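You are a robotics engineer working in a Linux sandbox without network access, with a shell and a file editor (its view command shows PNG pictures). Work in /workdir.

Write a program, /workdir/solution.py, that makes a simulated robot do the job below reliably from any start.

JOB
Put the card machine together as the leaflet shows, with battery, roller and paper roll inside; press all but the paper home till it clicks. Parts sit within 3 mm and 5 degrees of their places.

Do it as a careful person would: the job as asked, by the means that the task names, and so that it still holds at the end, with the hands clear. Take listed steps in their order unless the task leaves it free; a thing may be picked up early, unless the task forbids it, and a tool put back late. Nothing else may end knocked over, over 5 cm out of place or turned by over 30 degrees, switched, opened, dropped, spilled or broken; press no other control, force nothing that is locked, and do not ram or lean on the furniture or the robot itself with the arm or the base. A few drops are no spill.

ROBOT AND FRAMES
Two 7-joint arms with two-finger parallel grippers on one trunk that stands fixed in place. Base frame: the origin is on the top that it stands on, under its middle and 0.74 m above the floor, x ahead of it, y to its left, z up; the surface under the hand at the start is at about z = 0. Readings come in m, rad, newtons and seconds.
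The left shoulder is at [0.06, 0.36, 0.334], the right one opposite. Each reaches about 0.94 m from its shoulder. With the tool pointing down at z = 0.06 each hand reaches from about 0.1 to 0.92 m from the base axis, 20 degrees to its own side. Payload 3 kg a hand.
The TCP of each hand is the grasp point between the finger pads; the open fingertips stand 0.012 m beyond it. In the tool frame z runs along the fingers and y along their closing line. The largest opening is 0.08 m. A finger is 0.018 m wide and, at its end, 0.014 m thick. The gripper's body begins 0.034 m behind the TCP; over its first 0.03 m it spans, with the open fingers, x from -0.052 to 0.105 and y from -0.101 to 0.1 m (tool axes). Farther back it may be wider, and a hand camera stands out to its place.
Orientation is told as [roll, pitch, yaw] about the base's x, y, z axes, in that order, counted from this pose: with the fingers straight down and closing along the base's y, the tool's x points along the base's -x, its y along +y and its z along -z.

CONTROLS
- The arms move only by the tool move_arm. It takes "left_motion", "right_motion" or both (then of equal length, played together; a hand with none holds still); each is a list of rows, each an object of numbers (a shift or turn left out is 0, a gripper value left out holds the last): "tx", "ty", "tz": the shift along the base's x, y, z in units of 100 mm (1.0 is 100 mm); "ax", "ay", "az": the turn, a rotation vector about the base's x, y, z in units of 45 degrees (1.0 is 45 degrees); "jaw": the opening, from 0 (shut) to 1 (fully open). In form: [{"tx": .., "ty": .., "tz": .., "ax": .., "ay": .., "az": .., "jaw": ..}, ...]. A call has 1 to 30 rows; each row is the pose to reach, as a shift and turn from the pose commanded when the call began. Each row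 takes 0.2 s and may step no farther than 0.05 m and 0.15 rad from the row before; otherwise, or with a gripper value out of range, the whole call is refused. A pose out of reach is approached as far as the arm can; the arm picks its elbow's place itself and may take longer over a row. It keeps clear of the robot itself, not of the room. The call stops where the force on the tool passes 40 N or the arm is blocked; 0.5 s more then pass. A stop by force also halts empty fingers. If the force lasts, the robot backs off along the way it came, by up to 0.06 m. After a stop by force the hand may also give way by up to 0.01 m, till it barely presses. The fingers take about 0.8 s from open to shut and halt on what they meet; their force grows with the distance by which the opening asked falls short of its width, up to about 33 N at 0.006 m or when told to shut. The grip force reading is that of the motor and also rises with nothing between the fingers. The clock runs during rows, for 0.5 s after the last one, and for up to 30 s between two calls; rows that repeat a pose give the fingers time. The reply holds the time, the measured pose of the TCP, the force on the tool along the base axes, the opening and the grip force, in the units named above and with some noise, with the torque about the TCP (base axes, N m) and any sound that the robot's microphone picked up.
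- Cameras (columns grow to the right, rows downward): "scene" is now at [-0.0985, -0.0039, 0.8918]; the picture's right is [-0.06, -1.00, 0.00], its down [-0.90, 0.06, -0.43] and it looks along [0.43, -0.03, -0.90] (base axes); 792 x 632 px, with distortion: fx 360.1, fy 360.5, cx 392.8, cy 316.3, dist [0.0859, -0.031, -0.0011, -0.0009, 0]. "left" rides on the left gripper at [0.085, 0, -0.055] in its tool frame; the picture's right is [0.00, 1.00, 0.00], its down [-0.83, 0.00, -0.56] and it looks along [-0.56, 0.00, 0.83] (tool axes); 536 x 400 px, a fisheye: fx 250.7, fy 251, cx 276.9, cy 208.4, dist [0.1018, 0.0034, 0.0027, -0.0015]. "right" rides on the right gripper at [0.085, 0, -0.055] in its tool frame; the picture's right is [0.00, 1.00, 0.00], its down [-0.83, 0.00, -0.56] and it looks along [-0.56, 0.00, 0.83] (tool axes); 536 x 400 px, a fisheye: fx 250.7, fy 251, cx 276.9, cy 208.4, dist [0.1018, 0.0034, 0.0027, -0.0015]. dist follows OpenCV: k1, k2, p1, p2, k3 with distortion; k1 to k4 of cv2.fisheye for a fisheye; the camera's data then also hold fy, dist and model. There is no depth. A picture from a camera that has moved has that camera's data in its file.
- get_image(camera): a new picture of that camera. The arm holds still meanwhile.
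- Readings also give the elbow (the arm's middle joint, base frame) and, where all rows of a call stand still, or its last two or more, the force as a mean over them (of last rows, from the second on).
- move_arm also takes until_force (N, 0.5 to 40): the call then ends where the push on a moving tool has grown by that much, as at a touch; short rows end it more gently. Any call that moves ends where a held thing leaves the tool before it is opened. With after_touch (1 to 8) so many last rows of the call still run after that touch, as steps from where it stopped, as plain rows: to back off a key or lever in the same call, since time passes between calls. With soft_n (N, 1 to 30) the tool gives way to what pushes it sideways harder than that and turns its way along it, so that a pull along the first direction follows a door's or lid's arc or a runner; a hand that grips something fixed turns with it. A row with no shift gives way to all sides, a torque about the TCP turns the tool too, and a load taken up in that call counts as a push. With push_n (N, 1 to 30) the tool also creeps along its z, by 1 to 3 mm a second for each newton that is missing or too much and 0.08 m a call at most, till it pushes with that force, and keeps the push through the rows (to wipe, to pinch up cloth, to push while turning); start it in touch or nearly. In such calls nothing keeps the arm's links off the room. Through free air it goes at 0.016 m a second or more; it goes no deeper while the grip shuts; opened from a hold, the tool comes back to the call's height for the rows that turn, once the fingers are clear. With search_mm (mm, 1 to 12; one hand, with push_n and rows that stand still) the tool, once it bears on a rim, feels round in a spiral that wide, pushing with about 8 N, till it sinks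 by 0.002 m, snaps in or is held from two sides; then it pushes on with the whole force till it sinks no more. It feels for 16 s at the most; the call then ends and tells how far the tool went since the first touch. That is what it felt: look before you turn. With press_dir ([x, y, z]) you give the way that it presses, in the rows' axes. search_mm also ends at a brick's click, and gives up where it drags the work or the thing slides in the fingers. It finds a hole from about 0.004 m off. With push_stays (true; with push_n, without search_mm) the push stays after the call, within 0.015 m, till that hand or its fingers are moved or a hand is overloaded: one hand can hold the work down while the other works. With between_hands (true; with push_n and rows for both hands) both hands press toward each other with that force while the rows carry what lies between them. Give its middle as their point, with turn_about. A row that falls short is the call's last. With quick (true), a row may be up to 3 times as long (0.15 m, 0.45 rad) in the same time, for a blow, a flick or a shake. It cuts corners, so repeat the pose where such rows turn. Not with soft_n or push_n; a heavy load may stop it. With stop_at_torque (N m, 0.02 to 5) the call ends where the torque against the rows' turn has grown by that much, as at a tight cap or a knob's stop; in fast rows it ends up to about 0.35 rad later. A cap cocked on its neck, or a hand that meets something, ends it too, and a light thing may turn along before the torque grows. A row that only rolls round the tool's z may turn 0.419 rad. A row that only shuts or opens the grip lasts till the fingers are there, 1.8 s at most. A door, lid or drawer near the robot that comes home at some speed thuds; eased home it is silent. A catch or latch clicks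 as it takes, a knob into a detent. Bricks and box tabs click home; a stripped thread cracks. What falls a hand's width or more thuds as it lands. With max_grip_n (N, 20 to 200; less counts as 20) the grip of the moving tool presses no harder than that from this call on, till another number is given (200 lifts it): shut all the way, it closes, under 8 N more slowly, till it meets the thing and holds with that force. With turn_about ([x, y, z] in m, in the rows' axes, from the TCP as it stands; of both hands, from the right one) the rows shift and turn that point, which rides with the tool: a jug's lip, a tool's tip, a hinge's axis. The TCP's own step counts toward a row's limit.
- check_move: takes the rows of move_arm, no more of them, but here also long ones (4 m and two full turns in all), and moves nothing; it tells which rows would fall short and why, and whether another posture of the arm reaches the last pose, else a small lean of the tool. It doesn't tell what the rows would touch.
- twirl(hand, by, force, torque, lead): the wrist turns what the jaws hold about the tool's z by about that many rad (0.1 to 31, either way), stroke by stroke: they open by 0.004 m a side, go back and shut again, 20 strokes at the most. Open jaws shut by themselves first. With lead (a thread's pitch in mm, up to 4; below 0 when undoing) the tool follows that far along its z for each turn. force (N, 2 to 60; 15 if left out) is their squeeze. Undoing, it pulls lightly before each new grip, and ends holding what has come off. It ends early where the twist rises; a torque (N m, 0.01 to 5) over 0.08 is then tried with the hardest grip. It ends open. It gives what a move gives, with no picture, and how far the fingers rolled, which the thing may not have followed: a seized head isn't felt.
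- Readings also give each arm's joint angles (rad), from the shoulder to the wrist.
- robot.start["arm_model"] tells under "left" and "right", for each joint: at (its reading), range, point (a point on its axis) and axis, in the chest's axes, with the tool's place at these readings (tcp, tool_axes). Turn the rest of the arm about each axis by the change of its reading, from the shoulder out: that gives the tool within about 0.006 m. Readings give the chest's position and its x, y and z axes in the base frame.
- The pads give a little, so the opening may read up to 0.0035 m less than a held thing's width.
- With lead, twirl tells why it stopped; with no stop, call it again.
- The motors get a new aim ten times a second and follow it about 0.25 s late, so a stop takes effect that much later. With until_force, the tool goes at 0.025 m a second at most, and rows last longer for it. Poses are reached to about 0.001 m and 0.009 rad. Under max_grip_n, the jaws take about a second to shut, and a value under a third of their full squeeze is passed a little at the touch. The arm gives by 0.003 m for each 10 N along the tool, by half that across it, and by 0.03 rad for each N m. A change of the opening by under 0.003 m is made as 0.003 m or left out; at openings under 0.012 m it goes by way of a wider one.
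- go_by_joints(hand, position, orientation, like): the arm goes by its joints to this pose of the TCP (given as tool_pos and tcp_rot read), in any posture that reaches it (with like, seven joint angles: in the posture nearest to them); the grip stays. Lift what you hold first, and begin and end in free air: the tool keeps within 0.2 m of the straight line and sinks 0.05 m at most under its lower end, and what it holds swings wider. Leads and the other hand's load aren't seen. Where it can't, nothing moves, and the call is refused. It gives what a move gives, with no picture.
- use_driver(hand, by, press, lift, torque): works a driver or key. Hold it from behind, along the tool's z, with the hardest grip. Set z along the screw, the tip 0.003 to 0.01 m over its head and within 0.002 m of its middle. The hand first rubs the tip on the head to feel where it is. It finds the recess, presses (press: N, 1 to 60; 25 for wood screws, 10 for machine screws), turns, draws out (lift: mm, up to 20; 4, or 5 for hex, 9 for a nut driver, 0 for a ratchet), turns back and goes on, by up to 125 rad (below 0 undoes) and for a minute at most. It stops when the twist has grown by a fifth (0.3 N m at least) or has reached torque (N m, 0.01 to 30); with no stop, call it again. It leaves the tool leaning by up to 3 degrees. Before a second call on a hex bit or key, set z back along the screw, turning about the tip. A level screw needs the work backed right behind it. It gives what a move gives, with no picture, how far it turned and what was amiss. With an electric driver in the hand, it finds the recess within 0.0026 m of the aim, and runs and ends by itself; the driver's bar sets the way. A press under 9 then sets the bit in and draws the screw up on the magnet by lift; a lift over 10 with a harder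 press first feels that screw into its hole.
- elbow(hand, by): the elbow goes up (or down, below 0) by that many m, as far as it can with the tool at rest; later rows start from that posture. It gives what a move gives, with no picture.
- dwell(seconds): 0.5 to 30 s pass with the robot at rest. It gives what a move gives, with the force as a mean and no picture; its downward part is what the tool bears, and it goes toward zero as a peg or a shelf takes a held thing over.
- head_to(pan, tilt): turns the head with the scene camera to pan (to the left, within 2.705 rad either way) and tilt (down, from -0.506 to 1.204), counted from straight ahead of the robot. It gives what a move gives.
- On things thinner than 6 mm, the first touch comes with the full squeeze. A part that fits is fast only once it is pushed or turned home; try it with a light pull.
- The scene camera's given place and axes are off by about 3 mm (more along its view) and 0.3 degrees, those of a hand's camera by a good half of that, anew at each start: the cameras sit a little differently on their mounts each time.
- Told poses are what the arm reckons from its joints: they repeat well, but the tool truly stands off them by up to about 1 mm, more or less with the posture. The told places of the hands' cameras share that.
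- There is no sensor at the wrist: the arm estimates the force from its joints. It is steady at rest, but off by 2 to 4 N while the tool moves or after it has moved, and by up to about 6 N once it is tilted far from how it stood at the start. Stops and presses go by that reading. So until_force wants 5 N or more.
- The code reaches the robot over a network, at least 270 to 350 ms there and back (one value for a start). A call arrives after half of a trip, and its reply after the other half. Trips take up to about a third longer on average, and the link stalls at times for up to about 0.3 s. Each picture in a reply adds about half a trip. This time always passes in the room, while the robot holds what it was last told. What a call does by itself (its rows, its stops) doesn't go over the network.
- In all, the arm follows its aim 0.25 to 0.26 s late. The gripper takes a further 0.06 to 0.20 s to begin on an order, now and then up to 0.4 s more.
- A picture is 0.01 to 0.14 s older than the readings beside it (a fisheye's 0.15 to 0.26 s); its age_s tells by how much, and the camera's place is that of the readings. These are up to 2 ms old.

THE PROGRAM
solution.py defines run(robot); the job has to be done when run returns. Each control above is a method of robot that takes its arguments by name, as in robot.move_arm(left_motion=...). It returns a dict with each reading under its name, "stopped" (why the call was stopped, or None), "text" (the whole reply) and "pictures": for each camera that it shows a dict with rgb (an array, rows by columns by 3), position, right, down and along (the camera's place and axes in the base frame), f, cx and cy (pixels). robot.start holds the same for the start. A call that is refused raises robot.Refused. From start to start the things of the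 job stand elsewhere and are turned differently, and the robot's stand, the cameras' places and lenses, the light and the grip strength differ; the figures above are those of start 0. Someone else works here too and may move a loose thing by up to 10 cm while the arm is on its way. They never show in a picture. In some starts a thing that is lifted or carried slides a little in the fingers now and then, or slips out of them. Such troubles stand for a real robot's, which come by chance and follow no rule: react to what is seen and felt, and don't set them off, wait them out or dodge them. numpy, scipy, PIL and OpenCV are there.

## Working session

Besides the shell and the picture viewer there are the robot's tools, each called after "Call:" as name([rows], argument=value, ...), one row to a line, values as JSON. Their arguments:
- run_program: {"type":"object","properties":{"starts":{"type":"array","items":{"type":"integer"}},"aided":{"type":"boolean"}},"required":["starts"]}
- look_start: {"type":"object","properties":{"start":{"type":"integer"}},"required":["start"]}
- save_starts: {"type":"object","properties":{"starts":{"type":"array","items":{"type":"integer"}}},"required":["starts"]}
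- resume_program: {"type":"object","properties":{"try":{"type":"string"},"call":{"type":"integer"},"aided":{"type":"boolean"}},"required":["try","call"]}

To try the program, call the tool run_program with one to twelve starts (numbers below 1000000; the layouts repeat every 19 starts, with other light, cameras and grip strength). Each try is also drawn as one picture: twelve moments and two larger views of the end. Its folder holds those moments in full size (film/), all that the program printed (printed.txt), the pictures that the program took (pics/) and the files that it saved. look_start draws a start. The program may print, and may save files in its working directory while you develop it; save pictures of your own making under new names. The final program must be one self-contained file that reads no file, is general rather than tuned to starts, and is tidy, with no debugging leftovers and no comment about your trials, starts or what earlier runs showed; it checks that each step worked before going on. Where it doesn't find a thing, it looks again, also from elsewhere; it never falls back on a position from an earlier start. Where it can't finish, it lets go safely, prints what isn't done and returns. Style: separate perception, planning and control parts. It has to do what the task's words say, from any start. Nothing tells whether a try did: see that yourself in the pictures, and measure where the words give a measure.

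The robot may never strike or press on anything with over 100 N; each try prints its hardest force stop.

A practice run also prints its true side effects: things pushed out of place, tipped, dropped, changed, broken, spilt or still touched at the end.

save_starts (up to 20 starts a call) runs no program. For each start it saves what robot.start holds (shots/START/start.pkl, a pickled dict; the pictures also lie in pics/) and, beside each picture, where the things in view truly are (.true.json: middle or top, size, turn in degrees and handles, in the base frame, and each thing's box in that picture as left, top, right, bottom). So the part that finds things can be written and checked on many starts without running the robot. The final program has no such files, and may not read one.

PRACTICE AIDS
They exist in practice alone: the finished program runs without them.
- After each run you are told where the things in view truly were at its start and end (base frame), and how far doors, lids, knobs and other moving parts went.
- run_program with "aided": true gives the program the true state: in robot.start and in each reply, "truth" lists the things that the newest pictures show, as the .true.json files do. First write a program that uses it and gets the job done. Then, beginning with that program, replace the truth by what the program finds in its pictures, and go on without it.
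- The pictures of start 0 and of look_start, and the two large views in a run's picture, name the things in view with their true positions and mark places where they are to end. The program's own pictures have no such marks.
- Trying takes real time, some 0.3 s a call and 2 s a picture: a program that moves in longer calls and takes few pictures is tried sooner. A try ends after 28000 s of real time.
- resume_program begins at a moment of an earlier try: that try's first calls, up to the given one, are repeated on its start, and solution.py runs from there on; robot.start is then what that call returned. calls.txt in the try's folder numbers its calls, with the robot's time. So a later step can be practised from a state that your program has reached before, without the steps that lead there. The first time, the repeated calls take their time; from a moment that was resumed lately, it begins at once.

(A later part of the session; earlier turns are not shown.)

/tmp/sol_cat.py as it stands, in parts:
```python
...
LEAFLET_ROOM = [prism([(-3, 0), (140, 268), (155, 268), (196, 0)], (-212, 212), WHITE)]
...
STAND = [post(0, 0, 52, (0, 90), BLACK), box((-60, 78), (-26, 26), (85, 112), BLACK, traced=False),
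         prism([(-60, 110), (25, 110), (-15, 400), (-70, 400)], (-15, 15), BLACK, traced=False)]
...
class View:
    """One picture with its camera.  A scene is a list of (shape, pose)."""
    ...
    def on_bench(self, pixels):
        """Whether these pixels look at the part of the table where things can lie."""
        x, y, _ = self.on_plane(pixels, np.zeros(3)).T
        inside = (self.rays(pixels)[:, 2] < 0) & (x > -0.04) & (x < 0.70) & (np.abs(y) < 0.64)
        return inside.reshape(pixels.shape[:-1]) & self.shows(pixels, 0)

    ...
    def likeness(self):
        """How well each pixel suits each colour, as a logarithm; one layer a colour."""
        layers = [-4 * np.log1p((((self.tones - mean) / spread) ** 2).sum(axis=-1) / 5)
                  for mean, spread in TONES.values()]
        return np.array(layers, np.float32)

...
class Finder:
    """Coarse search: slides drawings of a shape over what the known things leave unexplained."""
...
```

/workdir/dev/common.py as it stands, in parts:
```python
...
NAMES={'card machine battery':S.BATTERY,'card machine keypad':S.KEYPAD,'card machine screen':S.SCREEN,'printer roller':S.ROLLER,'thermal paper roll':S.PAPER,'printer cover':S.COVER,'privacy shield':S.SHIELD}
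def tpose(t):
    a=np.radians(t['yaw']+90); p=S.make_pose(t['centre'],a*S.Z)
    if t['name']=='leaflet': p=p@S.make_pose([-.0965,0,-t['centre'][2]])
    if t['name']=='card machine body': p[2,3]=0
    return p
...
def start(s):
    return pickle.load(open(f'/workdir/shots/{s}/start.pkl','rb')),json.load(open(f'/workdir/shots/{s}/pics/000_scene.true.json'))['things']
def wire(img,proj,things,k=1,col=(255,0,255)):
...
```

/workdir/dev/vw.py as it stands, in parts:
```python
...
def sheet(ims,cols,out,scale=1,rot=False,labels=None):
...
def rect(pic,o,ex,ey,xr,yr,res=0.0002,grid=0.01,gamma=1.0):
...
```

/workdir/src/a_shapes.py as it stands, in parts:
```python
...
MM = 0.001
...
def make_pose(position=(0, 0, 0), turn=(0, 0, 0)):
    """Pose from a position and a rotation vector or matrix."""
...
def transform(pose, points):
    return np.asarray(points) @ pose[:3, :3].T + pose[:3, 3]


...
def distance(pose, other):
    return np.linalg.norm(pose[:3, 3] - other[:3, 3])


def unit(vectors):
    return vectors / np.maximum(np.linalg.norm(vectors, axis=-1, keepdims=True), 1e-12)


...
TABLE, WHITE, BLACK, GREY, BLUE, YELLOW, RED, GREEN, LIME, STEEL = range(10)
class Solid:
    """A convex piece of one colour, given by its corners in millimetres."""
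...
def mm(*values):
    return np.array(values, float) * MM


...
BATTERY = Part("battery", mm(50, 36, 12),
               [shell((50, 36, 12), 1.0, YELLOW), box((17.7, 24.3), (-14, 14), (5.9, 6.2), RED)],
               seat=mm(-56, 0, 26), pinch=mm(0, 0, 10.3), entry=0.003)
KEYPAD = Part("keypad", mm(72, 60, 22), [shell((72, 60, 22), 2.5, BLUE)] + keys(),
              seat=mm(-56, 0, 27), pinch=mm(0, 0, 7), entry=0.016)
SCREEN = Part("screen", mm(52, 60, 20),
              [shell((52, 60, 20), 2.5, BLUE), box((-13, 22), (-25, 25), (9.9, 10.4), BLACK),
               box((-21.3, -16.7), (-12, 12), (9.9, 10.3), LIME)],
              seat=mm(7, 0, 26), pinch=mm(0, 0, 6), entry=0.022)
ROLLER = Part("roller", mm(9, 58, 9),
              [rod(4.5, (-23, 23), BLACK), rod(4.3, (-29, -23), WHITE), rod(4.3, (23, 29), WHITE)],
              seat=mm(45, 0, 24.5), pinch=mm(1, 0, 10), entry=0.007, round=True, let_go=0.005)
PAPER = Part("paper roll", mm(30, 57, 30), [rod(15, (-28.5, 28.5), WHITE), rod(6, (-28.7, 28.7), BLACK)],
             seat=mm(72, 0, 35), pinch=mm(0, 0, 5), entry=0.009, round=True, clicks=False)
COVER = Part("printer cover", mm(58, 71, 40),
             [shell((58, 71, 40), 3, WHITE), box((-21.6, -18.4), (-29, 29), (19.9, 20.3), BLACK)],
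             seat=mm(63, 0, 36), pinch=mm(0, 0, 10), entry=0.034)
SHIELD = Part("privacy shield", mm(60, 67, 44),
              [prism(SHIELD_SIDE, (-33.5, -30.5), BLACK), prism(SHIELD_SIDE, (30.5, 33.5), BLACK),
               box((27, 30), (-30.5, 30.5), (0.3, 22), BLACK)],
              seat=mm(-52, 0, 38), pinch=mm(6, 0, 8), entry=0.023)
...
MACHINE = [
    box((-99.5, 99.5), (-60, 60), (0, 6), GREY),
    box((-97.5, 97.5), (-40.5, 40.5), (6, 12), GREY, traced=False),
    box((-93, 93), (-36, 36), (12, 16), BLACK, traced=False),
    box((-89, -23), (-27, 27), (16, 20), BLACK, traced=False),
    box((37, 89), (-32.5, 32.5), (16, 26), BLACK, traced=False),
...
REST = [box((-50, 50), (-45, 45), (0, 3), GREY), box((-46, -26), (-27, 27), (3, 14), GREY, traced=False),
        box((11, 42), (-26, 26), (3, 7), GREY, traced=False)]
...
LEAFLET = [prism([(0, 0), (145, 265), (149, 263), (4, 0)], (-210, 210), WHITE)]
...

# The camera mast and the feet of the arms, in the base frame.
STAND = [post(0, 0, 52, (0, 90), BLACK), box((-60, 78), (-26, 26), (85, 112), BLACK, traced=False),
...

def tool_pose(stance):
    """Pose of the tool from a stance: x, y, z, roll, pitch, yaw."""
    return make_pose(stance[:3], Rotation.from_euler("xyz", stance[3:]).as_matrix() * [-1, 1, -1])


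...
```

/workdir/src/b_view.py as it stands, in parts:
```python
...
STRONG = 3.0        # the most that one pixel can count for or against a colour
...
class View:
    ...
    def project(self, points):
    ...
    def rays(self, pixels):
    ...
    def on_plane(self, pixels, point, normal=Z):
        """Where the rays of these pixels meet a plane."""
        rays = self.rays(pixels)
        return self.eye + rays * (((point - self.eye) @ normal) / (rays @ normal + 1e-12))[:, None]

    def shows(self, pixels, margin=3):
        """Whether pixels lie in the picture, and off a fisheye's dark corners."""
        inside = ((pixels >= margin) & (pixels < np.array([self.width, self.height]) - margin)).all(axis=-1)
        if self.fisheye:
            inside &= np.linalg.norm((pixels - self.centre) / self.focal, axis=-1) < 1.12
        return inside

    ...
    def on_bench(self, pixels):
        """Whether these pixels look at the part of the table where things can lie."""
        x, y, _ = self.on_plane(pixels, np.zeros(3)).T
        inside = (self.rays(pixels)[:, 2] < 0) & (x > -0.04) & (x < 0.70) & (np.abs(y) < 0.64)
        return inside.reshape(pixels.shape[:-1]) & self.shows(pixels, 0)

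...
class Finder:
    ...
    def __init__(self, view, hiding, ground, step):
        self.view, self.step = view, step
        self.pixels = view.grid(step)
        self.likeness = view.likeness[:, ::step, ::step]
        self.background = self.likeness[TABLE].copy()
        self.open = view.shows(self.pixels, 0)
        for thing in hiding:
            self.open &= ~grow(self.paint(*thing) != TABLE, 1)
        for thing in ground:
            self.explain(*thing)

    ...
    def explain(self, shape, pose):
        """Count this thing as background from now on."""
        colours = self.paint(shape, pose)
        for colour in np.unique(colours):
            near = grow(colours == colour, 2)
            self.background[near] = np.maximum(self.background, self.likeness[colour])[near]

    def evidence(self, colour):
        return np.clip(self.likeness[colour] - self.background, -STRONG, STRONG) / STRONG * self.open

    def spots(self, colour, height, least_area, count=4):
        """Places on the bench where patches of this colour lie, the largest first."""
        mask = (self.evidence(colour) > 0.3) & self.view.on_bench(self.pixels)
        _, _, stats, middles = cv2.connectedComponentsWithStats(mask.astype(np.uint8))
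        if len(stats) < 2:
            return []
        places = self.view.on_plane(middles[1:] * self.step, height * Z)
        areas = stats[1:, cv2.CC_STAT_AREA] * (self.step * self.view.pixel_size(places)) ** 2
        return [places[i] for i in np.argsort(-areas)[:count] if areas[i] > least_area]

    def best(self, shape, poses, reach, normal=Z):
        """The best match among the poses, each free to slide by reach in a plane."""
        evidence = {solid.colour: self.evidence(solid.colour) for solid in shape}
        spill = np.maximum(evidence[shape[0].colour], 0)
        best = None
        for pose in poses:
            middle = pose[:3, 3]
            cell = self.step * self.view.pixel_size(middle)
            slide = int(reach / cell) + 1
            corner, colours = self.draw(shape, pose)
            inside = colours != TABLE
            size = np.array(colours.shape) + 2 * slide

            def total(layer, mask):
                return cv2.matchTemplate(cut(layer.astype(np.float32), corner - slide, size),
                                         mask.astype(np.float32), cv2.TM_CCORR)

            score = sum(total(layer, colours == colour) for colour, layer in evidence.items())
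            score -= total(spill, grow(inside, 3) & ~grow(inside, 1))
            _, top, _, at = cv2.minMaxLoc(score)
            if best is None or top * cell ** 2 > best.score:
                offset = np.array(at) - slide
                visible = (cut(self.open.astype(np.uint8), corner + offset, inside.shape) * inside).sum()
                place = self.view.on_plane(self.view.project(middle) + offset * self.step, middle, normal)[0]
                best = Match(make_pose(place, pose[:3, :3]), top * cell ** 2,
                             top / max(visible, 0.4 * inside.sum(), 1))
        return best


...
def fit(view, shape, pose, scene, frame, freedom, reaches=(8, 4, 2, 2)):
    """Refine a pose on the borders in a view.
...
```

View /workdir/v/parked.png

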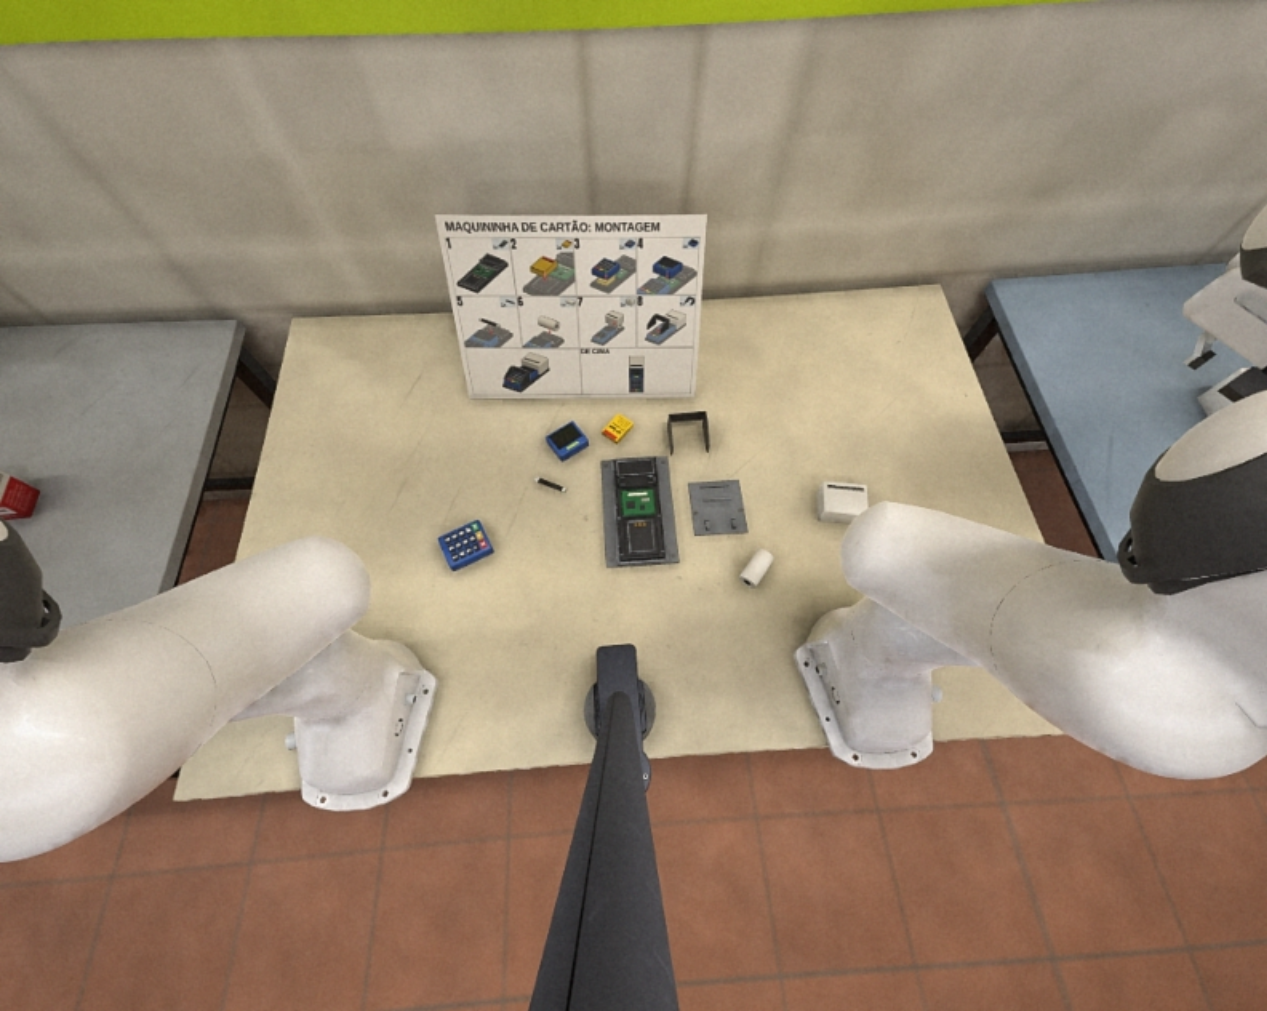

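```bash
cd /workdir/dev && cat > t_ev.py <<'EOF'
from common import *
from sol import *
ims=[]
for s in map(int,sys.argv[1:]):
    st,T=start(s); v=View(st['pictures']['scene']); TT={t['name']:tpose(t) for t in T}
    f=Finder(v,[(STAND,np.eye(4)),(LEAFLET_ROOM,TT['leaflet'])],[],1)
    ob=v.on_bench(f.pixels)
    pal=np.array([[200,190,140],[255,255,255],[0,0,0],[120,120,130],[0,0,255],[255,220,0],[255,0,0],[0,150,0],[160,255,0],[180,220,255]],np.uint8)
    lab=pal[v.likeness.argmax(0)]; lab[~(ob&f.open)]//=2
    ims+=[st['pictures']['scene']['rgb'][130:520,90:710],lab[130:520,90:710]]
vw.sheet(ims,2,'../v/a.png')
EOF
python t_ev.py 0 10 12; python -c "
from common import *
st,T=start(0)
print(st['arm_model'])
for s in range(19):
    st,T=start(s); print(s,st['head pan, tilt'],st['pictures']['scene']['position'],st['left_tool_pos'],st['right_tool_pos'],[ (t['centre'],t['yaw']) for t in T if t['name']=='leaflet'])
"
```

```text
{'left': {'at': [0.11781, -0.0384, 0.06946, 2.07904, 0.0, 1.102, 0.18047], 'range': [[-2.86234, 2.86234], [-1.72788, 1.72788], [-2.86234, 2.86234], [0.10472, 3.03687], [-2.86234, 2.86234], [-0.57596, 3.12414], [-3.64774, 2.07694]], 'point': [[0.06, 0.36, 0.0], [0.06, 0.36, 0.0], [0.0479, 0.3614, 0.3158], [0.1289, 0.3461, 0.319], [0.5021, 0.2756, 0.2187], [0.5021, 0.2756, 0.2187], [0.5885, 0.2596, 0.1116]], 'axis': [[0.0, 0.0, -1.0], [0.1176, 0.9931, 0.0], [0.0381, -0.0045, -0.9993], [0.1862, 0.9825, 0.0027], [-0.8763, 0.1648, 0.4528], [0.1862, 0.9825, 0.0027], [0.0006, -0.0029, 1.0]], 'slides': [False, False, False, False, False, False, False], 'tcp': [0.5884, 0.2598, 0.0116], 'tool_axes': [[-1.0, 0.0068, 0.0007], [0.0068, 1.0, 0.0029], [-0.0006, 0.0029, -1.0]]}, 'right': {'at': [0.18343, -0.01676, 0.07889, 2.0916, 0.00157, 1.06709, 0.26197], 'range':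 [[-2.86234, 2.86234], [-1.72788, 1.72788], [-2.86234, 2.86234], [0.10472, 3.03687], [-2.86234, 2.86234], [-0.57596, 3.12414], [-3.64774, 2.07694]], 'point': [[0.06, -0.36, 0.0], [0.06, -0.36, 0.0], [0.0548, -0.361, 0.316], [0.1345, -0.3396, 0.3174], [0.4977, -0.2422, 0.2041], [0.4977, -0.2422, 0.2041], [0.5827, -0.2194, 0.0971]], 'axis': [[0.0, 0.0, 1.0], [-0.1823, 0.9832, 0.0], [-0.0165, -0.0031, 0.9999], [-0.2593, 0.9658, -0.0013], [0.8458, 0.2264, -0.483], [-0.2585, 0.966, 0.0001], [-0.0004, 0.0, -1.0]], 'slides': [False, False, False, False, False, False, False], 'tcp': [0.5827, -0.2194, -0.0029], 'tool_axes': [[-1.0, 0.0004, 0.0004], [0.0004, 1.0, 0.0], [-0.0004, 0.0, -1.0]]}}
0 [-0.065, 1.122] [-0.0985 -0.0039  0.8918] [0.5885, 0.2598, 0.3455] [0.5828, -0.2194, 0.3311] [([0.654, 0.031, 0.133], -93.0)]
1 [-0.058, 1.1] [-0.0969 -0.0037  0.8931] [0.5228, 0.4143, 0.2598] [0.5549, -0.0723, 0.2935] [([0.655, 0.083, 0.133], -93.0)]
2 [0.136, 1.098] [-0.0973  0.0085  0.8933] [0.4438, 0.3432, 0.3244] [0.6202, -0.1246, 0.2988] [([0.653, 0.061, 0.133], -90.0)]
3 [-0.106, 1.126] [-0.0991 -0.0065  0.8915] [0.608, 0.1032, 0.259] [0.4481, -0.3347, 0.2696] [([0.655, -0.069, 0.133], -86.0)]
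4 [0.099, 1.15] [-0.1008  0.0059  0.8901] [0.6284, 0.1997, 0.2673] [0.5455, -0.212, 0.3263] [([0.657, 0.093, 0.133], -87.0)]
5 [0.103, 1.171] [-0.1023  0.006   0.8888] [0.5281, 0.4152, 0.263] [0.5565, -0.0618, 0.345] [([0.614, -0.026, 0.133], -92.0)]
6 [-0.098, 1.154] [-0.101  -0.0058  0.8899] [0.6148, 0.1767, 0.2771] [0.5018, -0.2771, 0.3054] [([0.649, -0.073, 0.133], -90.0)]
7 [0.016, 1.15] [-0.1004  0.001   0.8901] [0.5122, 0.4092, 0.3307] [0.6187, -0.0808, 0.2598] [([0.663, -0.05, 0.133], -89.0)]
8 [0.119, 1.197] [-0.1042  0.0067  0.8874] [0.5217, 0.3033, 0.3262] [0.5895, -0.1647, 0.3495] [([0.594, 0.056, 0.133], -82.0)]
9 [-0.159, 1.114] [-0.0986 -0.0098  0.8923] [0.4875, 0.1748, 0.327] [0.5267, -0.3528, 0.3156] [([0.646, -0.091, 0.133], -92.0)]
10 [-0.279, 1.03] [-0.0949 -0.0186  0.8977] [0.6238, -0.0213, 0.3203] [0.423, -0.4458, 0.2786] [([0.649, -0.233, 0.133], -90.0)]
11 [-0.148, 1.203] [-0.1049 -0.0082  0.887 ] [0.613, 0.1531, 0.3482] [0.5319, -0.374, 0.291] [([0.581, 0.057, 0.133], -90.0)]
12 [-0.288, 1.133] [-0.1018 -0.0173  0.891 ] [0.662, 0.0338, 0.3191] [0.5421, -0.4201, 0.2547] [([0.591, 0.065, 0.133], -91.0)]
13 [-0.052, 1.119] [-0.0983 -0.0032  0.8919] [0.6033, 0.3402, 0.2503] [0.5083, -0.2145, 0.3311] [([0.666, 0.115, 0.133], -92.0)]
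14 [-0.152, 1.075] [-0.0959 -0.0098  0.8947] [0.5489, -0.0654, 0.3028] [0.4682, -0.4811, 0.29] [([0.646, -0.103, 0.133], -86.0)]
15 [-0.082, 1.087] [-0.0962 -0.0052  0.894 ] [0.552, 0.0937, 0.2796] [0.4916, -0.3844, 0.3087] [([0.613, 0.114, 0.133], -99.0)]
16 [0.222, 1.058] [-0.0956  0.0145  0.8959] [0.5543, 0.0794, 0.3131] [0.4719, -0.4373, 0.2922] [([0.611, 0.051, 0.133], -91.0)]
17 [0.035, 1.087] [-0.096   0.0023  0.894 ] [0.4333, 0.5429, 0.3524] [0.5562, -0.0122, 0.3397] [([0.618, 0.151, 0.133], -105.0)]
18 [-0.105, 1.047] [-0.0937 -0.007   0.8966] [0.5836, 0.2811, 0.2656] [0.5576, -0.2142, 0.2726] [([0.599, 0.074, 0.133], -88.0)]
```

View /workdir/v/a.png

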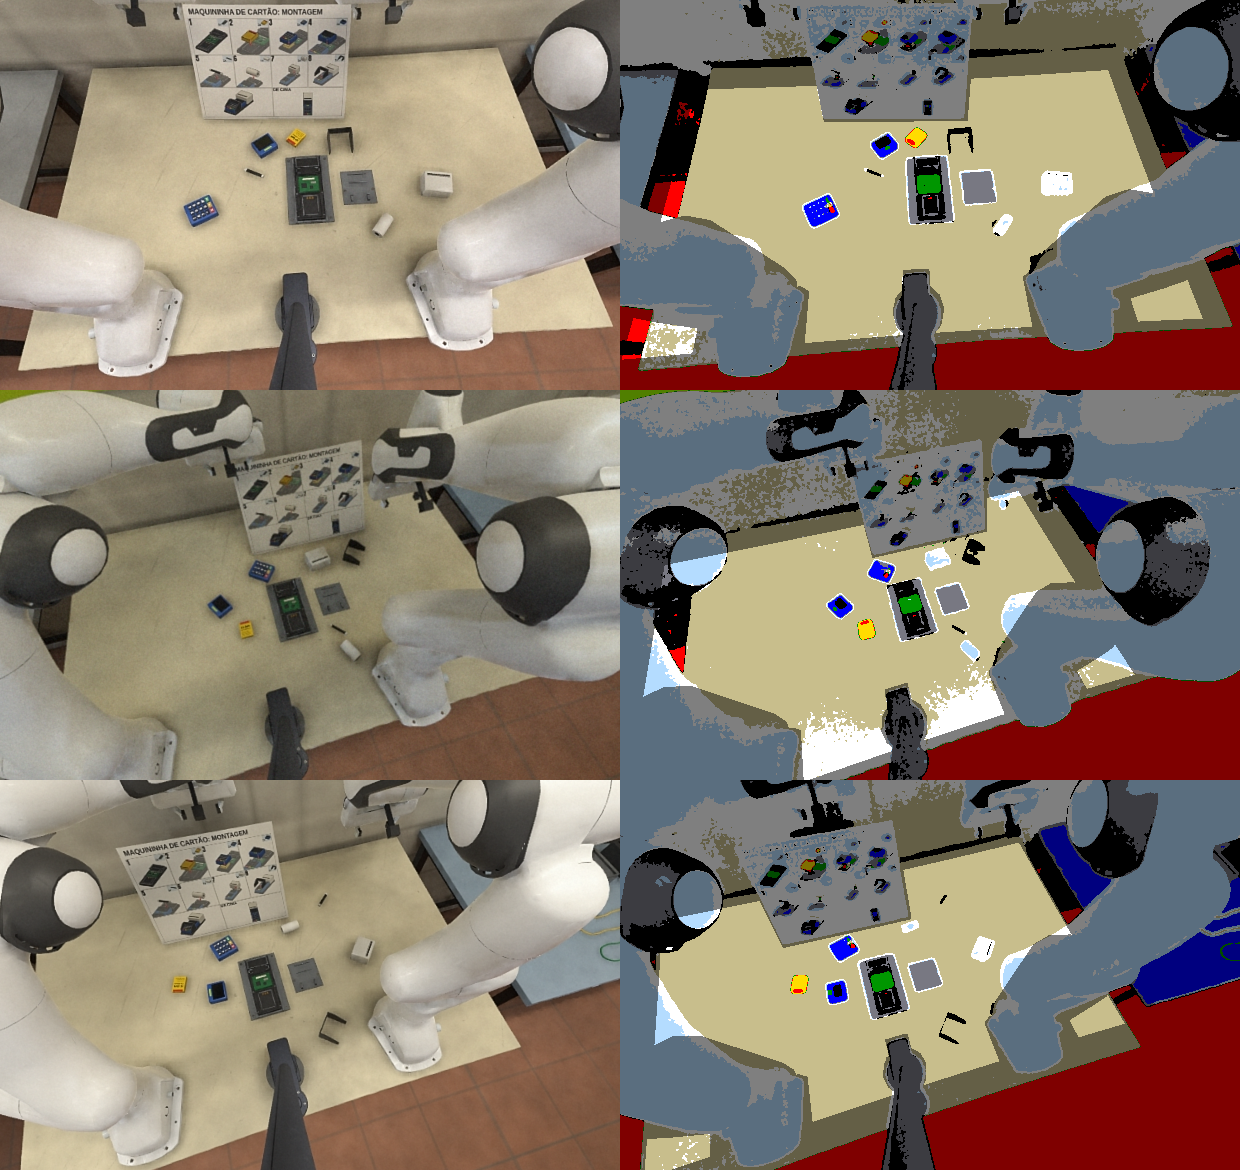

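```bash
cd /workdir && python - <<'EOF'
import re
p='src/b_view.py'; s=open(p).read()
s=s.replace('''        self.background = self.likeness[TABLE].copy()
        self.open = view.shows(self.pixels, 0)
''','''        self.background = np.maximum(self.likeness[TABLE], self.likeness.max(axis=0) - 1.3 * STRONG)
        self.open = view.on_bench(self.pixels)
''')
a=s.index('    def spots('); b=s.index('    def best(')
s=s[:a]+'''    def spots(self, colour, height, size, count):
        """Places over the bench where a patch of this colour and size stands out, the clearest first."""
        cell = size / 12
        places = np.stack(np.meshgrid(*(np.arange(*span, cell) for span in BENCH), [height]), axis=-1)[:, :, 0]
        layer = cv2.remap(np.maximum(self.evidence(colour), 0).astype(np.float32),
                          (self.view.project(places) / self.step).astype(np.float32), None, cv2.INTER_LINEAR)
        peak = cv2.GaussianBlur(layer, (0, 0), 5) - cv2.GaussianBlur(layer, (0, 0), 10)
        tops = (peak == cv2.dilate(peak, np.ones((13, 13), np.uint8))) & (peak > 0.012)
        return places[tops][np.argsort(-peak[tops])[:count]]

'''+s[b:]
s=s.replace('''        x, y, _ = self.on_plane(pixels, np.zeros(3)).T
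        inside = (self.rays(pixels)[:, 2] < 0) & (x > -0.04) & (x < 0.70) & (np.abs(y) < 0.64)
''','''        places = self.on_plane(pixels, np.zeros(3))[:, :2]
        inside = (self.rays(pixels)[:, 2] < 0) & ((places > BENCH[:, 0]) & (places < BENCH[:, 1])).all(axis=1)
''')
open(p,'w').write(s)
p='src/a_shapes.py'; s=open(p).read()
s=s.replace('''# The camera mast and''','''# The part of the table where things can lie, as spans of x and y in the base frame.
BENCH = mm((-40, 720), (-640, 640))

# The camera mast and''')
s=s.replace('''def tool_pose(stance):''','''def limbs(model, angles, chest):
    """The links of an arm at these joint angles, as a shape in the base frame."""
    pose, joints = make_pose(chest), []
    for at, angle, point, axis in zip(model["at"], angles, np.array(model["point"]), np.array(model["axis"])):
        joints.append(transform(pose, point) / MM)
        pose = pose @ make_pose(point, (angle - at) * axis) @ make_pose(-point)
    palm = 0.35 * joints[6] + 0.65 * transform(pose, model["tcp"]) / MM
    ball = unit(np.array(list(itertools.product((-1, 0, 1), repeat=3)), float))
    links = [(joints[1], 120, joints[2], 85), (joints[2], 85, joints[3], 120), (joints[3], 120, joints[4], 125),
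             (joints[4], 80, joints[6], 90), (joints[6], 70, palm, 110)]
    return [Solid(np.vstack([a + ball * near, b + ball * far]), WHITE, traced=False) for a, near, b, far in links]


def tool_pose(stance):''')
open(p,'w').write(s)
EOF
cat > src/c_find.py <<'EOF'
ON_TABLE = (0.01, 0.01, 1e-4, 1e-3, 1e-3, 0.15)      # freedom of a thing that lies flat


def headings(place, yaws):
    return [make_pose(place, np.radians(yaw) * Z) for yaw in yaws]


def find_thing(finder, shape, poses, reach, scene):
    """The best of some rough poses, refined, and its merit from 0 to 1."""
    match = finder.best(shape, poses, reach)
    reaches = (8, 4, 2) if finder.view.fisheye else (3, 2)
    pose, support = fit(finder.view, shape, match.pose, scene, match.pose, ON_TABLE, reaches)
    return pose, match.quality, support


EOF
cat > dev/t_scene.py <<'EOF'
from common import *
import time
from sol import *
def yaw(p): return np.degrees(np.arctan2(p[1,0],p[0,0]))
for s in (map(int,sys.argv[1:]) if sys.argv[1:] else range(19)):
    t0=time.time()
    st,T=start(s); v=View(st['pictures']['scene']); TT={t['name']:tpose(t) for t in T}
    hid=[(STAND,np.eye(4))]+[(limbs(st['arm_model'][h],st[h+'_joint angles'],st['chest position']),np.eye(4)) for h in('left','right')]
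    f=Finder(v,hid,[],3)
    sp=f.spots(WHITE,0.03,0.25,1)[0]
    l,q,sup=find_thing(f,LEAFLET,headings(sp*[1,1,0]-0.06*X,range(-24,25,4)),0.12,hid)
    l,q,sup=find_thing(f,LEAFLET,[l@make_pose(turn=a*Z) for a in np.radians([-4,-2,0,2,4])],0.03,hid)
    out=f'{s} L q{q:.2f} s{sup:.2f} {((l-TT["leaflet"])[:2,3]*1000).round()} {yaw(l)-yaw(TT["leaflet"]):.1f}'
    hid.append((LEAFLET_ROOM,l))
    f=Finder(v,hid,[],1)
    p,q,sup=find_thing(f,MACHINE,headings(f.spots(GREEN,0.02,0.05,1)[0]*[1,1,0],range(0,360,10)),0.02,hid)
    out+=f' M q{q:.2f} s{sup:.2f} {(p[:2,3]*1000).round()} {yaw(p):.1f}'
    f.explain(MACHINE,p)
    r,q,sup=find_thing(f,REST,headings(f.spots(GREY,0.003,0.09,1)[0]*[1,1,0],[yaw(p)]),0.03,hid); f.explain(REST,r)
    out+=f' R{q:.2f} {((r-p)[:2,3]*1000).round()}'
    print(out,f'{time.time()-t0:.1f}s')
    for part in (COVER,KEYPAD,SCREEN,BATTERY,SHIELD,PAPER,ROLLER):
        tp=[TT[k] for k in TT if NAMES.get(k) is part][0]; out='    '+part.name.split()[-1][:4]
        for sp in f.spots(part.shape[0].colour,part.size[2]/2,0.055,3):
            p,q,sup=find_thing(f,part.shape,headings(sp,range(0,180 if part.round else 360,15)),0.03,hid)
            per=180 if part.round else 360
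            out+=f' | q{q:.2f} s{sup:.2f} '+(f'*{distance(p,tp)*1000:.0f} {(yaw(p)-yaw(tp)+per/2)%per-per/2:.0f}' if distance(p,tp)<.025 else '')
        print(out,f'{time.time()-t0:.1f}s')
EOF
cd dev; python t_scene.py 0 3 8 10 11 12
```

```text
0 L q0.69 s1.00 [4. 6.] -0.1 M q0.87 s0.84 [321. -46.] 0.1 R0.91 [  -3. -135.] 2.8s
    cove | q0.78 s0.95 *3 0 | q-0.26 s0.31  | q0.19 s0.80  3.2s
    keyp | q0.45 s0.73 *4 1 | q0.21 s0.46  3.7s
    scre | q0.21 s0.58  | q0.73 s0.98 *4 -0 4.0s
    batt | q0.92 s0.74 *6 -0 | q0.60 s0.41  | q0.36 s0.83  4.3s
    shie | q-0.08 s0.18  | q0.62 s0.23  | q0.60 s0.38  4.6s
    roll | q0.76 s0.46  | q0.79 s0.91 *3 -1 | q0.49 s0.89  4.8s
    roll | q0.00 s0.05  | q0.00 s0.00  | q0.01 s0.24  4.9s
3 L q0.62 s0.55 [17.  3.] 0.4 M q0.86 s0.76 [329. -50.] -0.0 R0.92 [  -2. -137.] 2.6s
    cove | q0.60 s0.88 *12 0 | q-0.09 s0.45  | q0.46 s0.79  3.0s
    keyp | q0.44 s0.84 *6 1 | q0.22 s0.45  3.6s
    scre | q0.22 s0.61  | q0.71 s0.95 *11 -1 3.8s
    batt | q0.95 s0.98 *8 -0 | q0.53 s0.44  | q-0.56 s0.28  4.1s
    shie | q-0.11 s0.22  | q0.82 s1.00 *10 -0 | q0.80 s1.00 *10 -0 4.4s
    roll | q0.69 s0.45  | q0.84 s0.91 *10 1 | q0.85 s0.69  4.6s
    roll | q-0.05 s0.25  | q0.15 s0.39  | q0.21 s0.58  4.7s
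8 L q0.81 s0.98 [ 7. -1.] -0.2 M q0.82 s0.80 [273.  98.] -0.1 R0.87 [  -3. -134.] 2.6s
    cove | q0.66 s0.76 *2 -1 | q0.17 s0.62  | q0.47 s0.92  3.0s
    keyp | q0.49 s0.73 *3 -0 | q0.17 s0.45  | q0.10 s0.32  3.7s
    scre | q0.36 s0.60  | q0.70 s0.96 *4 -2 | q0.19 s0.18  4.2s
    batt | q0.98 s0.94 *3 -0 | q0.68 s0.45  | q0.40 s0.35  4.4s
    shie | q0.52 s0.18  | q0.49 s0.12  | q-0.04 s0.26  4.6s
    roll | q0.69 s0.51  | q0.91 s0.79 *2 -7 | q0.87 s0.73  4.8s
    roll | q-0.31 s0.50  | q-0.11 s0.31  | q0.05 s0.32  5.0s
10 L q0.75 s0.99 [3. 3.] 0.3 M q0.83 s0.84 [321. -98.] 0.2 R0.86 [  -3. -135.] 2.6s
    cove | q0.74 s0.84 *3 0 | q0.58 s0.27  | q0.69 s0.08  2.9s
    keyp | q0.49 s0.78 *2 -1 | q0.19 s0.37  3.4s
    scre | q0.55 s0.65  | q0.66 s0.95 *2 -1 3.7s
    batt | q0.93 s0.93 *2 0 | q0.37 s0.45  | q-0.47 s0.30  4.0s
    shie | q0.82 s0.97 *5 1 | q0.84 s1.00 *5 2 | q-0.20 s0.29  4.2s
    roll | q0.57 s0.57  | q0.66 s0.03  | q0.65 s0.15  4.3s
    roll | q-0.26 s0.66  | q-0.01 s0.57  | q0.07 s0.27  4.4s
11 L q0.86 s0.70 [-9.  5.] -0.4 M q0.85 s0.85 [261.   5.] 0.0 R0.90 [  -4. -133.] 2.7s
    cove | q0.73 s0.79 *16 1 | q-0.25 s0.20  | q0.69 s0.84  3.1s
    keyp | q0.49 s0.82 *10 1 | q0.14 s0.23  3.7s
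    scre | q0.25 s0.70  | q0.64 s0.87 *11 1 4.0s
    batt | q0.35 s0.67 *10 2 | q-0.61 s0.36  | q0.09 s0.37  4.3s
    shie | q-0.22 s0.13  | q0.79 s0.98 *14 1 | q0.80 s0.98 *14 1 4.6s
    roll | q0.65 s0.57  | q0.82 s0.98 *13 0 | q0.83 s0.64  4.8s
    roll | q0.03 s0.40  | q0.09 s0.49  | q0.16 s0.31  4.9s
12 L q0.85 s1.00 [4. 3.] -0.1 M q0.84 s0.82 [271.   2.] 0.1 R0.89 [  -3. -135.] 2.5s
    cove | q0.69 s0.91 *4 -0 | q0.07 s0.63  | q0.81 s0.72  2.9s
    keyp | q0.45 s0.81 *2 -1 | q0.16 s0.32  3.4s
    scre | q0.27 s0.57  | q0.55 s0.88 *3 2 3.6s
    batt | q0.91 s0.80 *3 1 | q-0.50 s0.49  | q-0.80 s0.11  3.9s
    shie | q-0.36 s0.20  | q0.52 s1.00 *3 -0 | q-0.03 s0.35  4.2s
    roll | q0.67 s0.79  | q0.80 s0.71 *4 7 | q0.75 s0.65  4.3s
    roll | q-0.05 s0.34  | q0.56 s0.45  | q0.04 s0.49  4.5s
```

```bash
cd /workdir/dev && cat > t_top.py <<'EOF'
from common import *
ims=[]
for s in range(19):
    st,T=start(s); im=vw.rect(st['pictures']['scene'],[0,0,0],[0,-1,0],[1,0,0],(-.85,.85),(-.15,.85),res=.005,grid=0)
    cv2.rectangle(im,(int((.85-.64)/.005),int((.85-.72)/.005)),(int((.85+.64)/.005),int((.85+.04)/.005)),(255,0,255),1)
    ims.append(im)
vw.sheet(ims,4,'../v/a.png',labels=list(range(19)))
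P=np.array([t['centre'] for s in range(19) for t in start(s)[1] if t['name'] in NAMES]); print(P.min(0),P.max(0))
EOF
python t_top.py
```

```text
[ 0.078 -0.433  0.004] [0.54  0.445 0.022]
```

View /workdir/v/a.png

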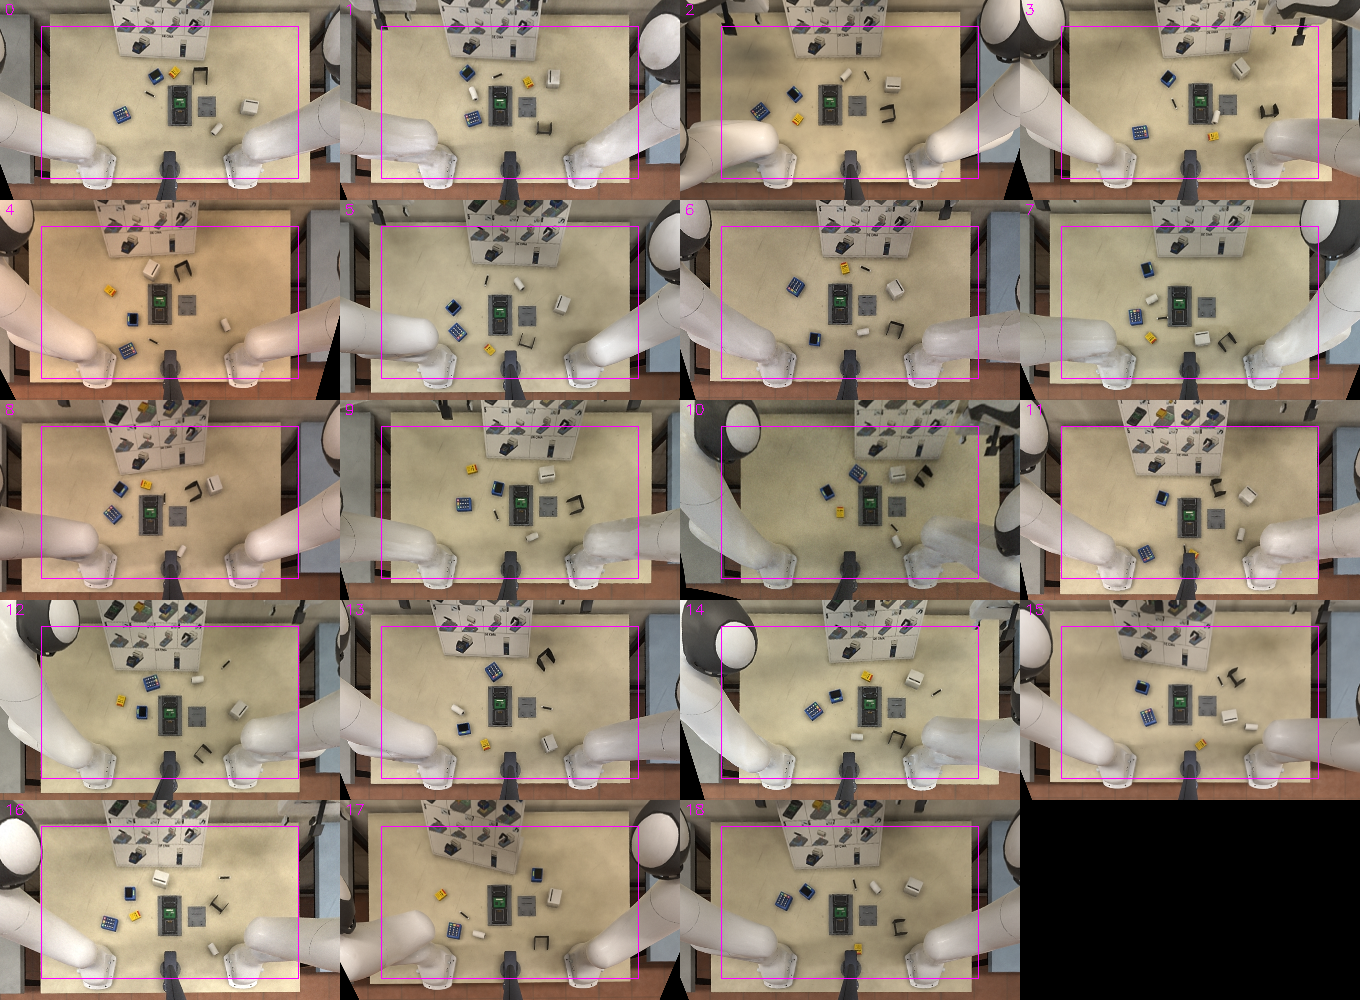

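```bash
cd /workdir && sed -i 's/BENCH = mm((-40, 720), (-640, 640))/BENCH = mm((-40, 700), (-535, 535))/' src/a_shapes.py && cat > dev/t_scene.py <<'EOF'
from common import *
import time
from sol import *
def yaw(p): return np.degrees(np.arctan2(p[1,0],p[0,0]))
for s in (map(int,sys.argv[1:]) if sys.argv[1:] else range(19)):
    t0=time.time()
    st,T=start(s); v=View(st['pictures']['scene']); TT={t['name']:tpose(t) for t in T}
    hid=[(STAND,np.eye(4))]+[(limbs(st['arm_model'][h],st[h+'_joint angles'],st['chest position']),np.eye(4)) for h in('left','right')]
    f=Finder(v,hid,[],3)
    sp=f.spots(WHITE,0.03,0.25,1)[0]
    l,q,sup=find_thing(f,LEAFLET,headings(sp*[1,1,0]-0.06*X,range(-24,25,4)),0.12,hid)
    l,q,sup=find_thing(f,LEAFLET,[l@make_pose(turn=a*Z) for a in np.radians([-4,-2,0,2,4])],0.03,hid)
    out=f'{s} L q{q:.2f} s{sup:.2f} {((l-TT["leaflet"])[:2,3]*1000).round()} {yaw(l)-yaw(TT["leaflet"]):.1f}'
    hid.append((LEAFLET_ROOM,l))
    f=Finder(v,hid,[],1)
    p,q,sup=find_thing(f,MACHINE,headings(f.spots(GREEN,0.02,0.05,1)[0]*[1,1,0],range(0,360,10)),0.02,hid)
    out+=f' M q{q:.2f} s{sup:.2f} {(p[:2,3]*1000).round()} {yaw(p):.1f}'
    f.explain(MACHINE,p)
    r,q,sup=find_thing(f,REST,headings(f.spots(GREY,0.003,0.09,1)[0]*[1,1,0],[yaw(p)]),0.03,hid); f.explain(REST,r)
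    out+=f' R{q:.2f} {((r-p)[:2,3]*1000).round()}'
    print(out,f'{time.time()-t0:.1f}s'); out='  '
    for part in (COVER,KEYPAD,SCREEN,BATTERY,SHIELD,PAPER,ROLLER):
        tp=[TT[k] for k in TT if NAMES.get(k) is part][0]; out+=' |'+part.name.replace('printer ','')[:3]; R=[]
        for sp in f.spots(part.shape[0].colour,part.size[2]/2,0.055,4):
            p,q,sup=find_thing(f,part.shape,headings(sp,range(0,180 if part.round else 360,15)),0.03,hid)
            R.append((max(q,0)*sup,q,sup,p))
        R.sort(key=lambda r:-r[0]); per=180 if part.round else 360
        good=[r for r in R if distance(r[3],tp)<.025][:1]; bad=[r for r in R if distance(r[3],tp)>=.025 and r[0]>.1][:1]
        for m,q,sup,p in good: out+=f' {q*100:.0f},{sup*100:.0f}*{distance(p,tp)*1000:.0f},{(yaw(p)-yaw(tp)+per/2)%per-per/2:.0f}'; f.explain(part.shape,p)
        for m,q,sup,p in bad: out+=f' ({q*100:.0f},{sup*100:.0f})'
    print(out)
EOF
cd dev; python t_scene.py
```

```text
0 L q0.63 s1.00 [4. 6.] -0.1 M q0.87 s0.84 [321. -46.] 0.1 R0.91 [  -3. -135.] 3.0s
   |cov 76,95*3,0 (19,85) |key 45,76*4,1 |scr 72,98*4,-0 |bat 93,74*6,-0 |pri 79,99*4,0 (18,58) |pap 80,91*3,-1 (47,88) |rol 49,91*4,-0 (26,86)
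1 L q0.64 s0.97 [0. 0.] -0.1 M q0.82 s0.82 [319.  50.] -0.1 R0.89 [  -4. -134.] 2.5s
   |cov 60,90*5,-1 (72,84) |key 52,84*1,1 |scr 63,93*2,-1 |bat 92,78*3,-1 |pri 55,98*3,-1 |pap 85,88*3,-3 (79,68) |rol 44,88*3,-2
2 L q0.60 s1.00 [9. 1.] 0.6 M q0.82 s0.85 [324. 100.] 0.1 R0.89 [  -3. -135.] 2.7s
   |cov 58,80*4,-0 (44,79) |key 65,96*2,1 |scr 63,89*4,-1 |bat 93,98*3,0 |pri 73,99*4,1 |pap 80,79*6,3 (86,76) |rol 49,91*3,0
3 L q0.54 s0.55 [17.  3.] 0.4 M q0.86 s0.76 [329. -50.] -0.0 R0.92 [  -2. -137.] 2.6s
   |cov 61,88*12,0 (45,85) |key 43,83*6,1 (22,47) |scr 70,97*11,-1 |bat 94,98*8,-0 |pri 80,100*10,-0 (26,57) |pap 84,91*10,1 (86,69) |rol 42,82*13,1
4 L q0.54 s0.88 [15.  2.] 0.3 M q0.82 s0.85 [328.  53.] 0.2 R0.87 [  -2. -136.] 2.8s
   |cov 69,94*9,1 (12,100) |key 56,82*5,1 |scr 59,82*7,1 |bat 88,75*8,0 |pri 78,100*9,-1 |pap 84,76*7,1 (31,88) |rol 61,93*6,-0
5 L q0.65 s1.00 [8. 3.] -0.2 M q0.85 s0.84 [274.  51.] 0.3 R0.90 [  -3. -135.] 2.7s
   |cov 59,92*4,-1 (77,87) |key 47,76*2,0 |scr 59,85*3,0 |bat 98,88*2,-0 |pri 58,96*3,-0 |pap 77,80*4,-2 (78,45) |rol 48,92*7,-0
6 L q0.56 s0.89 [13.  2.] -0.4 M q0.86 s0.84 [328.  51.] -0.2 R0.94 [  -4. -135.] 2.7s
   |cov 76,88*7,0 (40,86) |key 53,77*9,-0 |scr 67,84*8,-0 |bat 92,94*10,-0 |pri 82,98*6,-0 |pap 87,87*6,1 (81,73) |rol 61,82*8,-1
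7 L q0.60 s1.00 [1. 5.] -0.7 M q0.87 s0.79 [317.  54.] -0.1 R0.94 [  -3. -135.] 2.7s
   |cov 87,97*5,-2 (36,80) |key 38,72*5,-0 |scr 66,84*5,-0 |bat 88,75*5,-0 |pri 86,99*6,-0 |pap 90,96*5,-0 (81,61) |rol 63,92*7,2 (26,71)
8 L q0.81 s0.98 [ 7. -1.] -0.2 M q0.82 s0.80 [273.  98.] -0.1 R0.86 [  -3. -134.] 2.8s
   |cov 66,76*3,-1 (49,88) |key 50,72*3,-0 |scr 69,97*4,-1 |bat 98,94*3,0 |pri 69,99*3,2 |pap 91,81*2,-8 (86,73) |rol 61,85*1,0
9 L q0.64 s0.87 [ 7. -6.] 0.3 M q0.84 s0.80 [321. -53.] -0.1 R0.91 [  -3. -136.] 2.8s
   |cov 75,99*4,-0 (17,82) |key 49,77*1,0 |scr 65,90*3,-0 |bat 94,100*3,1 |pri 82,98*4,1 |pap 78,85*3,2 (47,80) |rol 42,84*3,-1
10 L q0.67 s0.99 [3. 3.] 0.3 M q0.82 s0.84 [321. -98.] 0.2 R0.85 [  -3. -135.] 2.3s
   |cov 73,84*3,0 (67,31) |key 49,77*2,-1 |scr 63,95*2,-1 |bat 93,93*2,0 |pri 83,100*5,2 |pap 75,67*3,2 (65,15) |rol 47,90*3,0
11 L q0.86 s0.72 [-9.  5.] -0.4 M q0.85 s0.84 [261.   5.] 0.0 R0.91 [  -4. -133.] 2.6s
   |cov 75,79*16,1 (69,77) |key 51,81*10,1 |scr 64,90*11,1 |bat 36,65*10,1 |pri 78,99*14,1 (16,67) |pap 85,98*13,0 (85,61) |rol 67,96*9,5
12 L q0.84 s1.00 [4. 3.] -0.1 M q0.83 s0.83 [271.   2.] 0.1 R0.88 [  -3. -135.] 2.2s
   |cov 68,91*4,-0 (81,72) |key 46,82*2,-1 |scr 54,88*3,2 |bat 90,82*3,1 |pri 53,100*3,-0 |pap 78,69*4,7 (84,69) |rol 29,87*4,-0
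13 L q0.60 s1.00 [-0.  2.] 0.3 M q0.83 s0.82 [317.  51.] -0.0 R0.92 [  -3. -134.] 2.3s
   |cov 81,92*3,-0 (29,88) |key 47,82*5,-1 |scr 65,94*4,0 |bat 87,73*3,-0 |pri 86,100*5,0 |pap 89,86*5,3 (79,76) |rol 62,91*4,-0
14 L q0.66 s0.99 [-1.  5.] -1.0 M q0.85 s0.83 [316. -95.] -0.2 R0.90 [  -4. -135.] 2.6s
   |cov 72,99*9,-2 (79,68) |key 44,76*5,-1 |scr 70,92*6,-0 |bat 93,100*6,-1 |pri 72,100*8,-1 (14,95) |pap 95,98*7,-0 (69,47) |rol 54,97*9,-1 (49,58)
15 L q0.74 s0.90 [10. -1.] 0.0 M q0.84 s0.85 [325.  51.] -0.1 R0.91 [  -3. -135.] 2.9s
   |cov 71,71*2,-1 (65,79) |key 42,72*5,0 |scr 60,93*7,0 |bat 96,93*4,1 |pri 63,98*4,0 |pap 84,68*4,5 (82,61) |rol 42,83*5,-0
16 L q0.82 s0.99 [4. 6.] 0.5 M q0.84 s0.85 [271.   4.] 0.4 R0.89 [  -2. -135.] 2.6s
   |cov 75,82*5,1 (84,68) |key 43,78*4,-2 |scr 67,91*5,2 |bat 97,96*4,1 |pri 40,99*5,0 |pap 94,96*4,1 (77,52) |rol 44,97*4,0
17 L q0.64 s0.86 [6. 7.] 1.0 M q0.86 s0.85 [323.  54.] 0.6 R0.93 [  -2. -135.] 3.1s
   |cov 62,78*5,-2 (71,69) |key 47,83*5,0 |scr 73,95*7,1 |bat 96,100*7,1 |pri 80,100*3,0 |pap 91,68*4,4 (75,56) |rol 43,85*7,-0
18 L q0.85 s0.86 [12. -3.] 0.4 M q0.86 s0.81 [276.  48.] 0.2 R0.94 [  -2. -135.] 2.8s
   |cov 75,99*7,-1 (31,90) |key 47,79*5,-1 |scr 58,88*6,1 |bat 85,79*5,2 |pri 84,100*6,0 |pap 86,91*7,4 (84,84) |rol 57,85*5,1
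```

```bash
cd /workdir/dev && cat > t_ev.py <<'EOF'
from common import *
from sol import *
ims=[]
for s in map(int,sys.argv[1:]):
    st,T=start(s); v=View(st['pictures']['scene']); TT={t['name']:tpose(t) for t in T}
    hid=[(STAND,np.eye(4))]+[(limbs(st['arm_model'][h],st[h+'_joint angles'],st['chest position']),np.eye(4)) for h in('left','right')]+[(LEAFLET_ROOM,TT['leaflet'])]
    f=Finder(v,hid,[],1)
    pal=np.array([[200,190,140],[255,255,255],[0,0,0],[120,120,130],[0,0,255],[255,220,0],[255,0,0],[0,150,0],[160,255,0],[180,220,255]],np.uint8)
    lab=pal[v.likeness.argmax(0)]; lab[~(f.open)]//=2
    im=st['pictures']['scene']['rgb'].copy()
    for part in (COVER,PAPER):
        for sp in f.spots(part.shape[0].colour,part.size[2]/2,0.055,4):
            p,q,sup=find_thing(f,part.shape,headings(sp,range(0,180 if part.round else 360,15)),0.03,hid)
            if q*sup>.3: wire(im,v.project,[(part.shape,p)])
    ims+=[im[130:520,90:710],lab[130:520,90:710]]
vw.sheet(ims,2,'../v/a.png')
EOF
python t_ev.py 1 16 18
```

```text
(no output)
```

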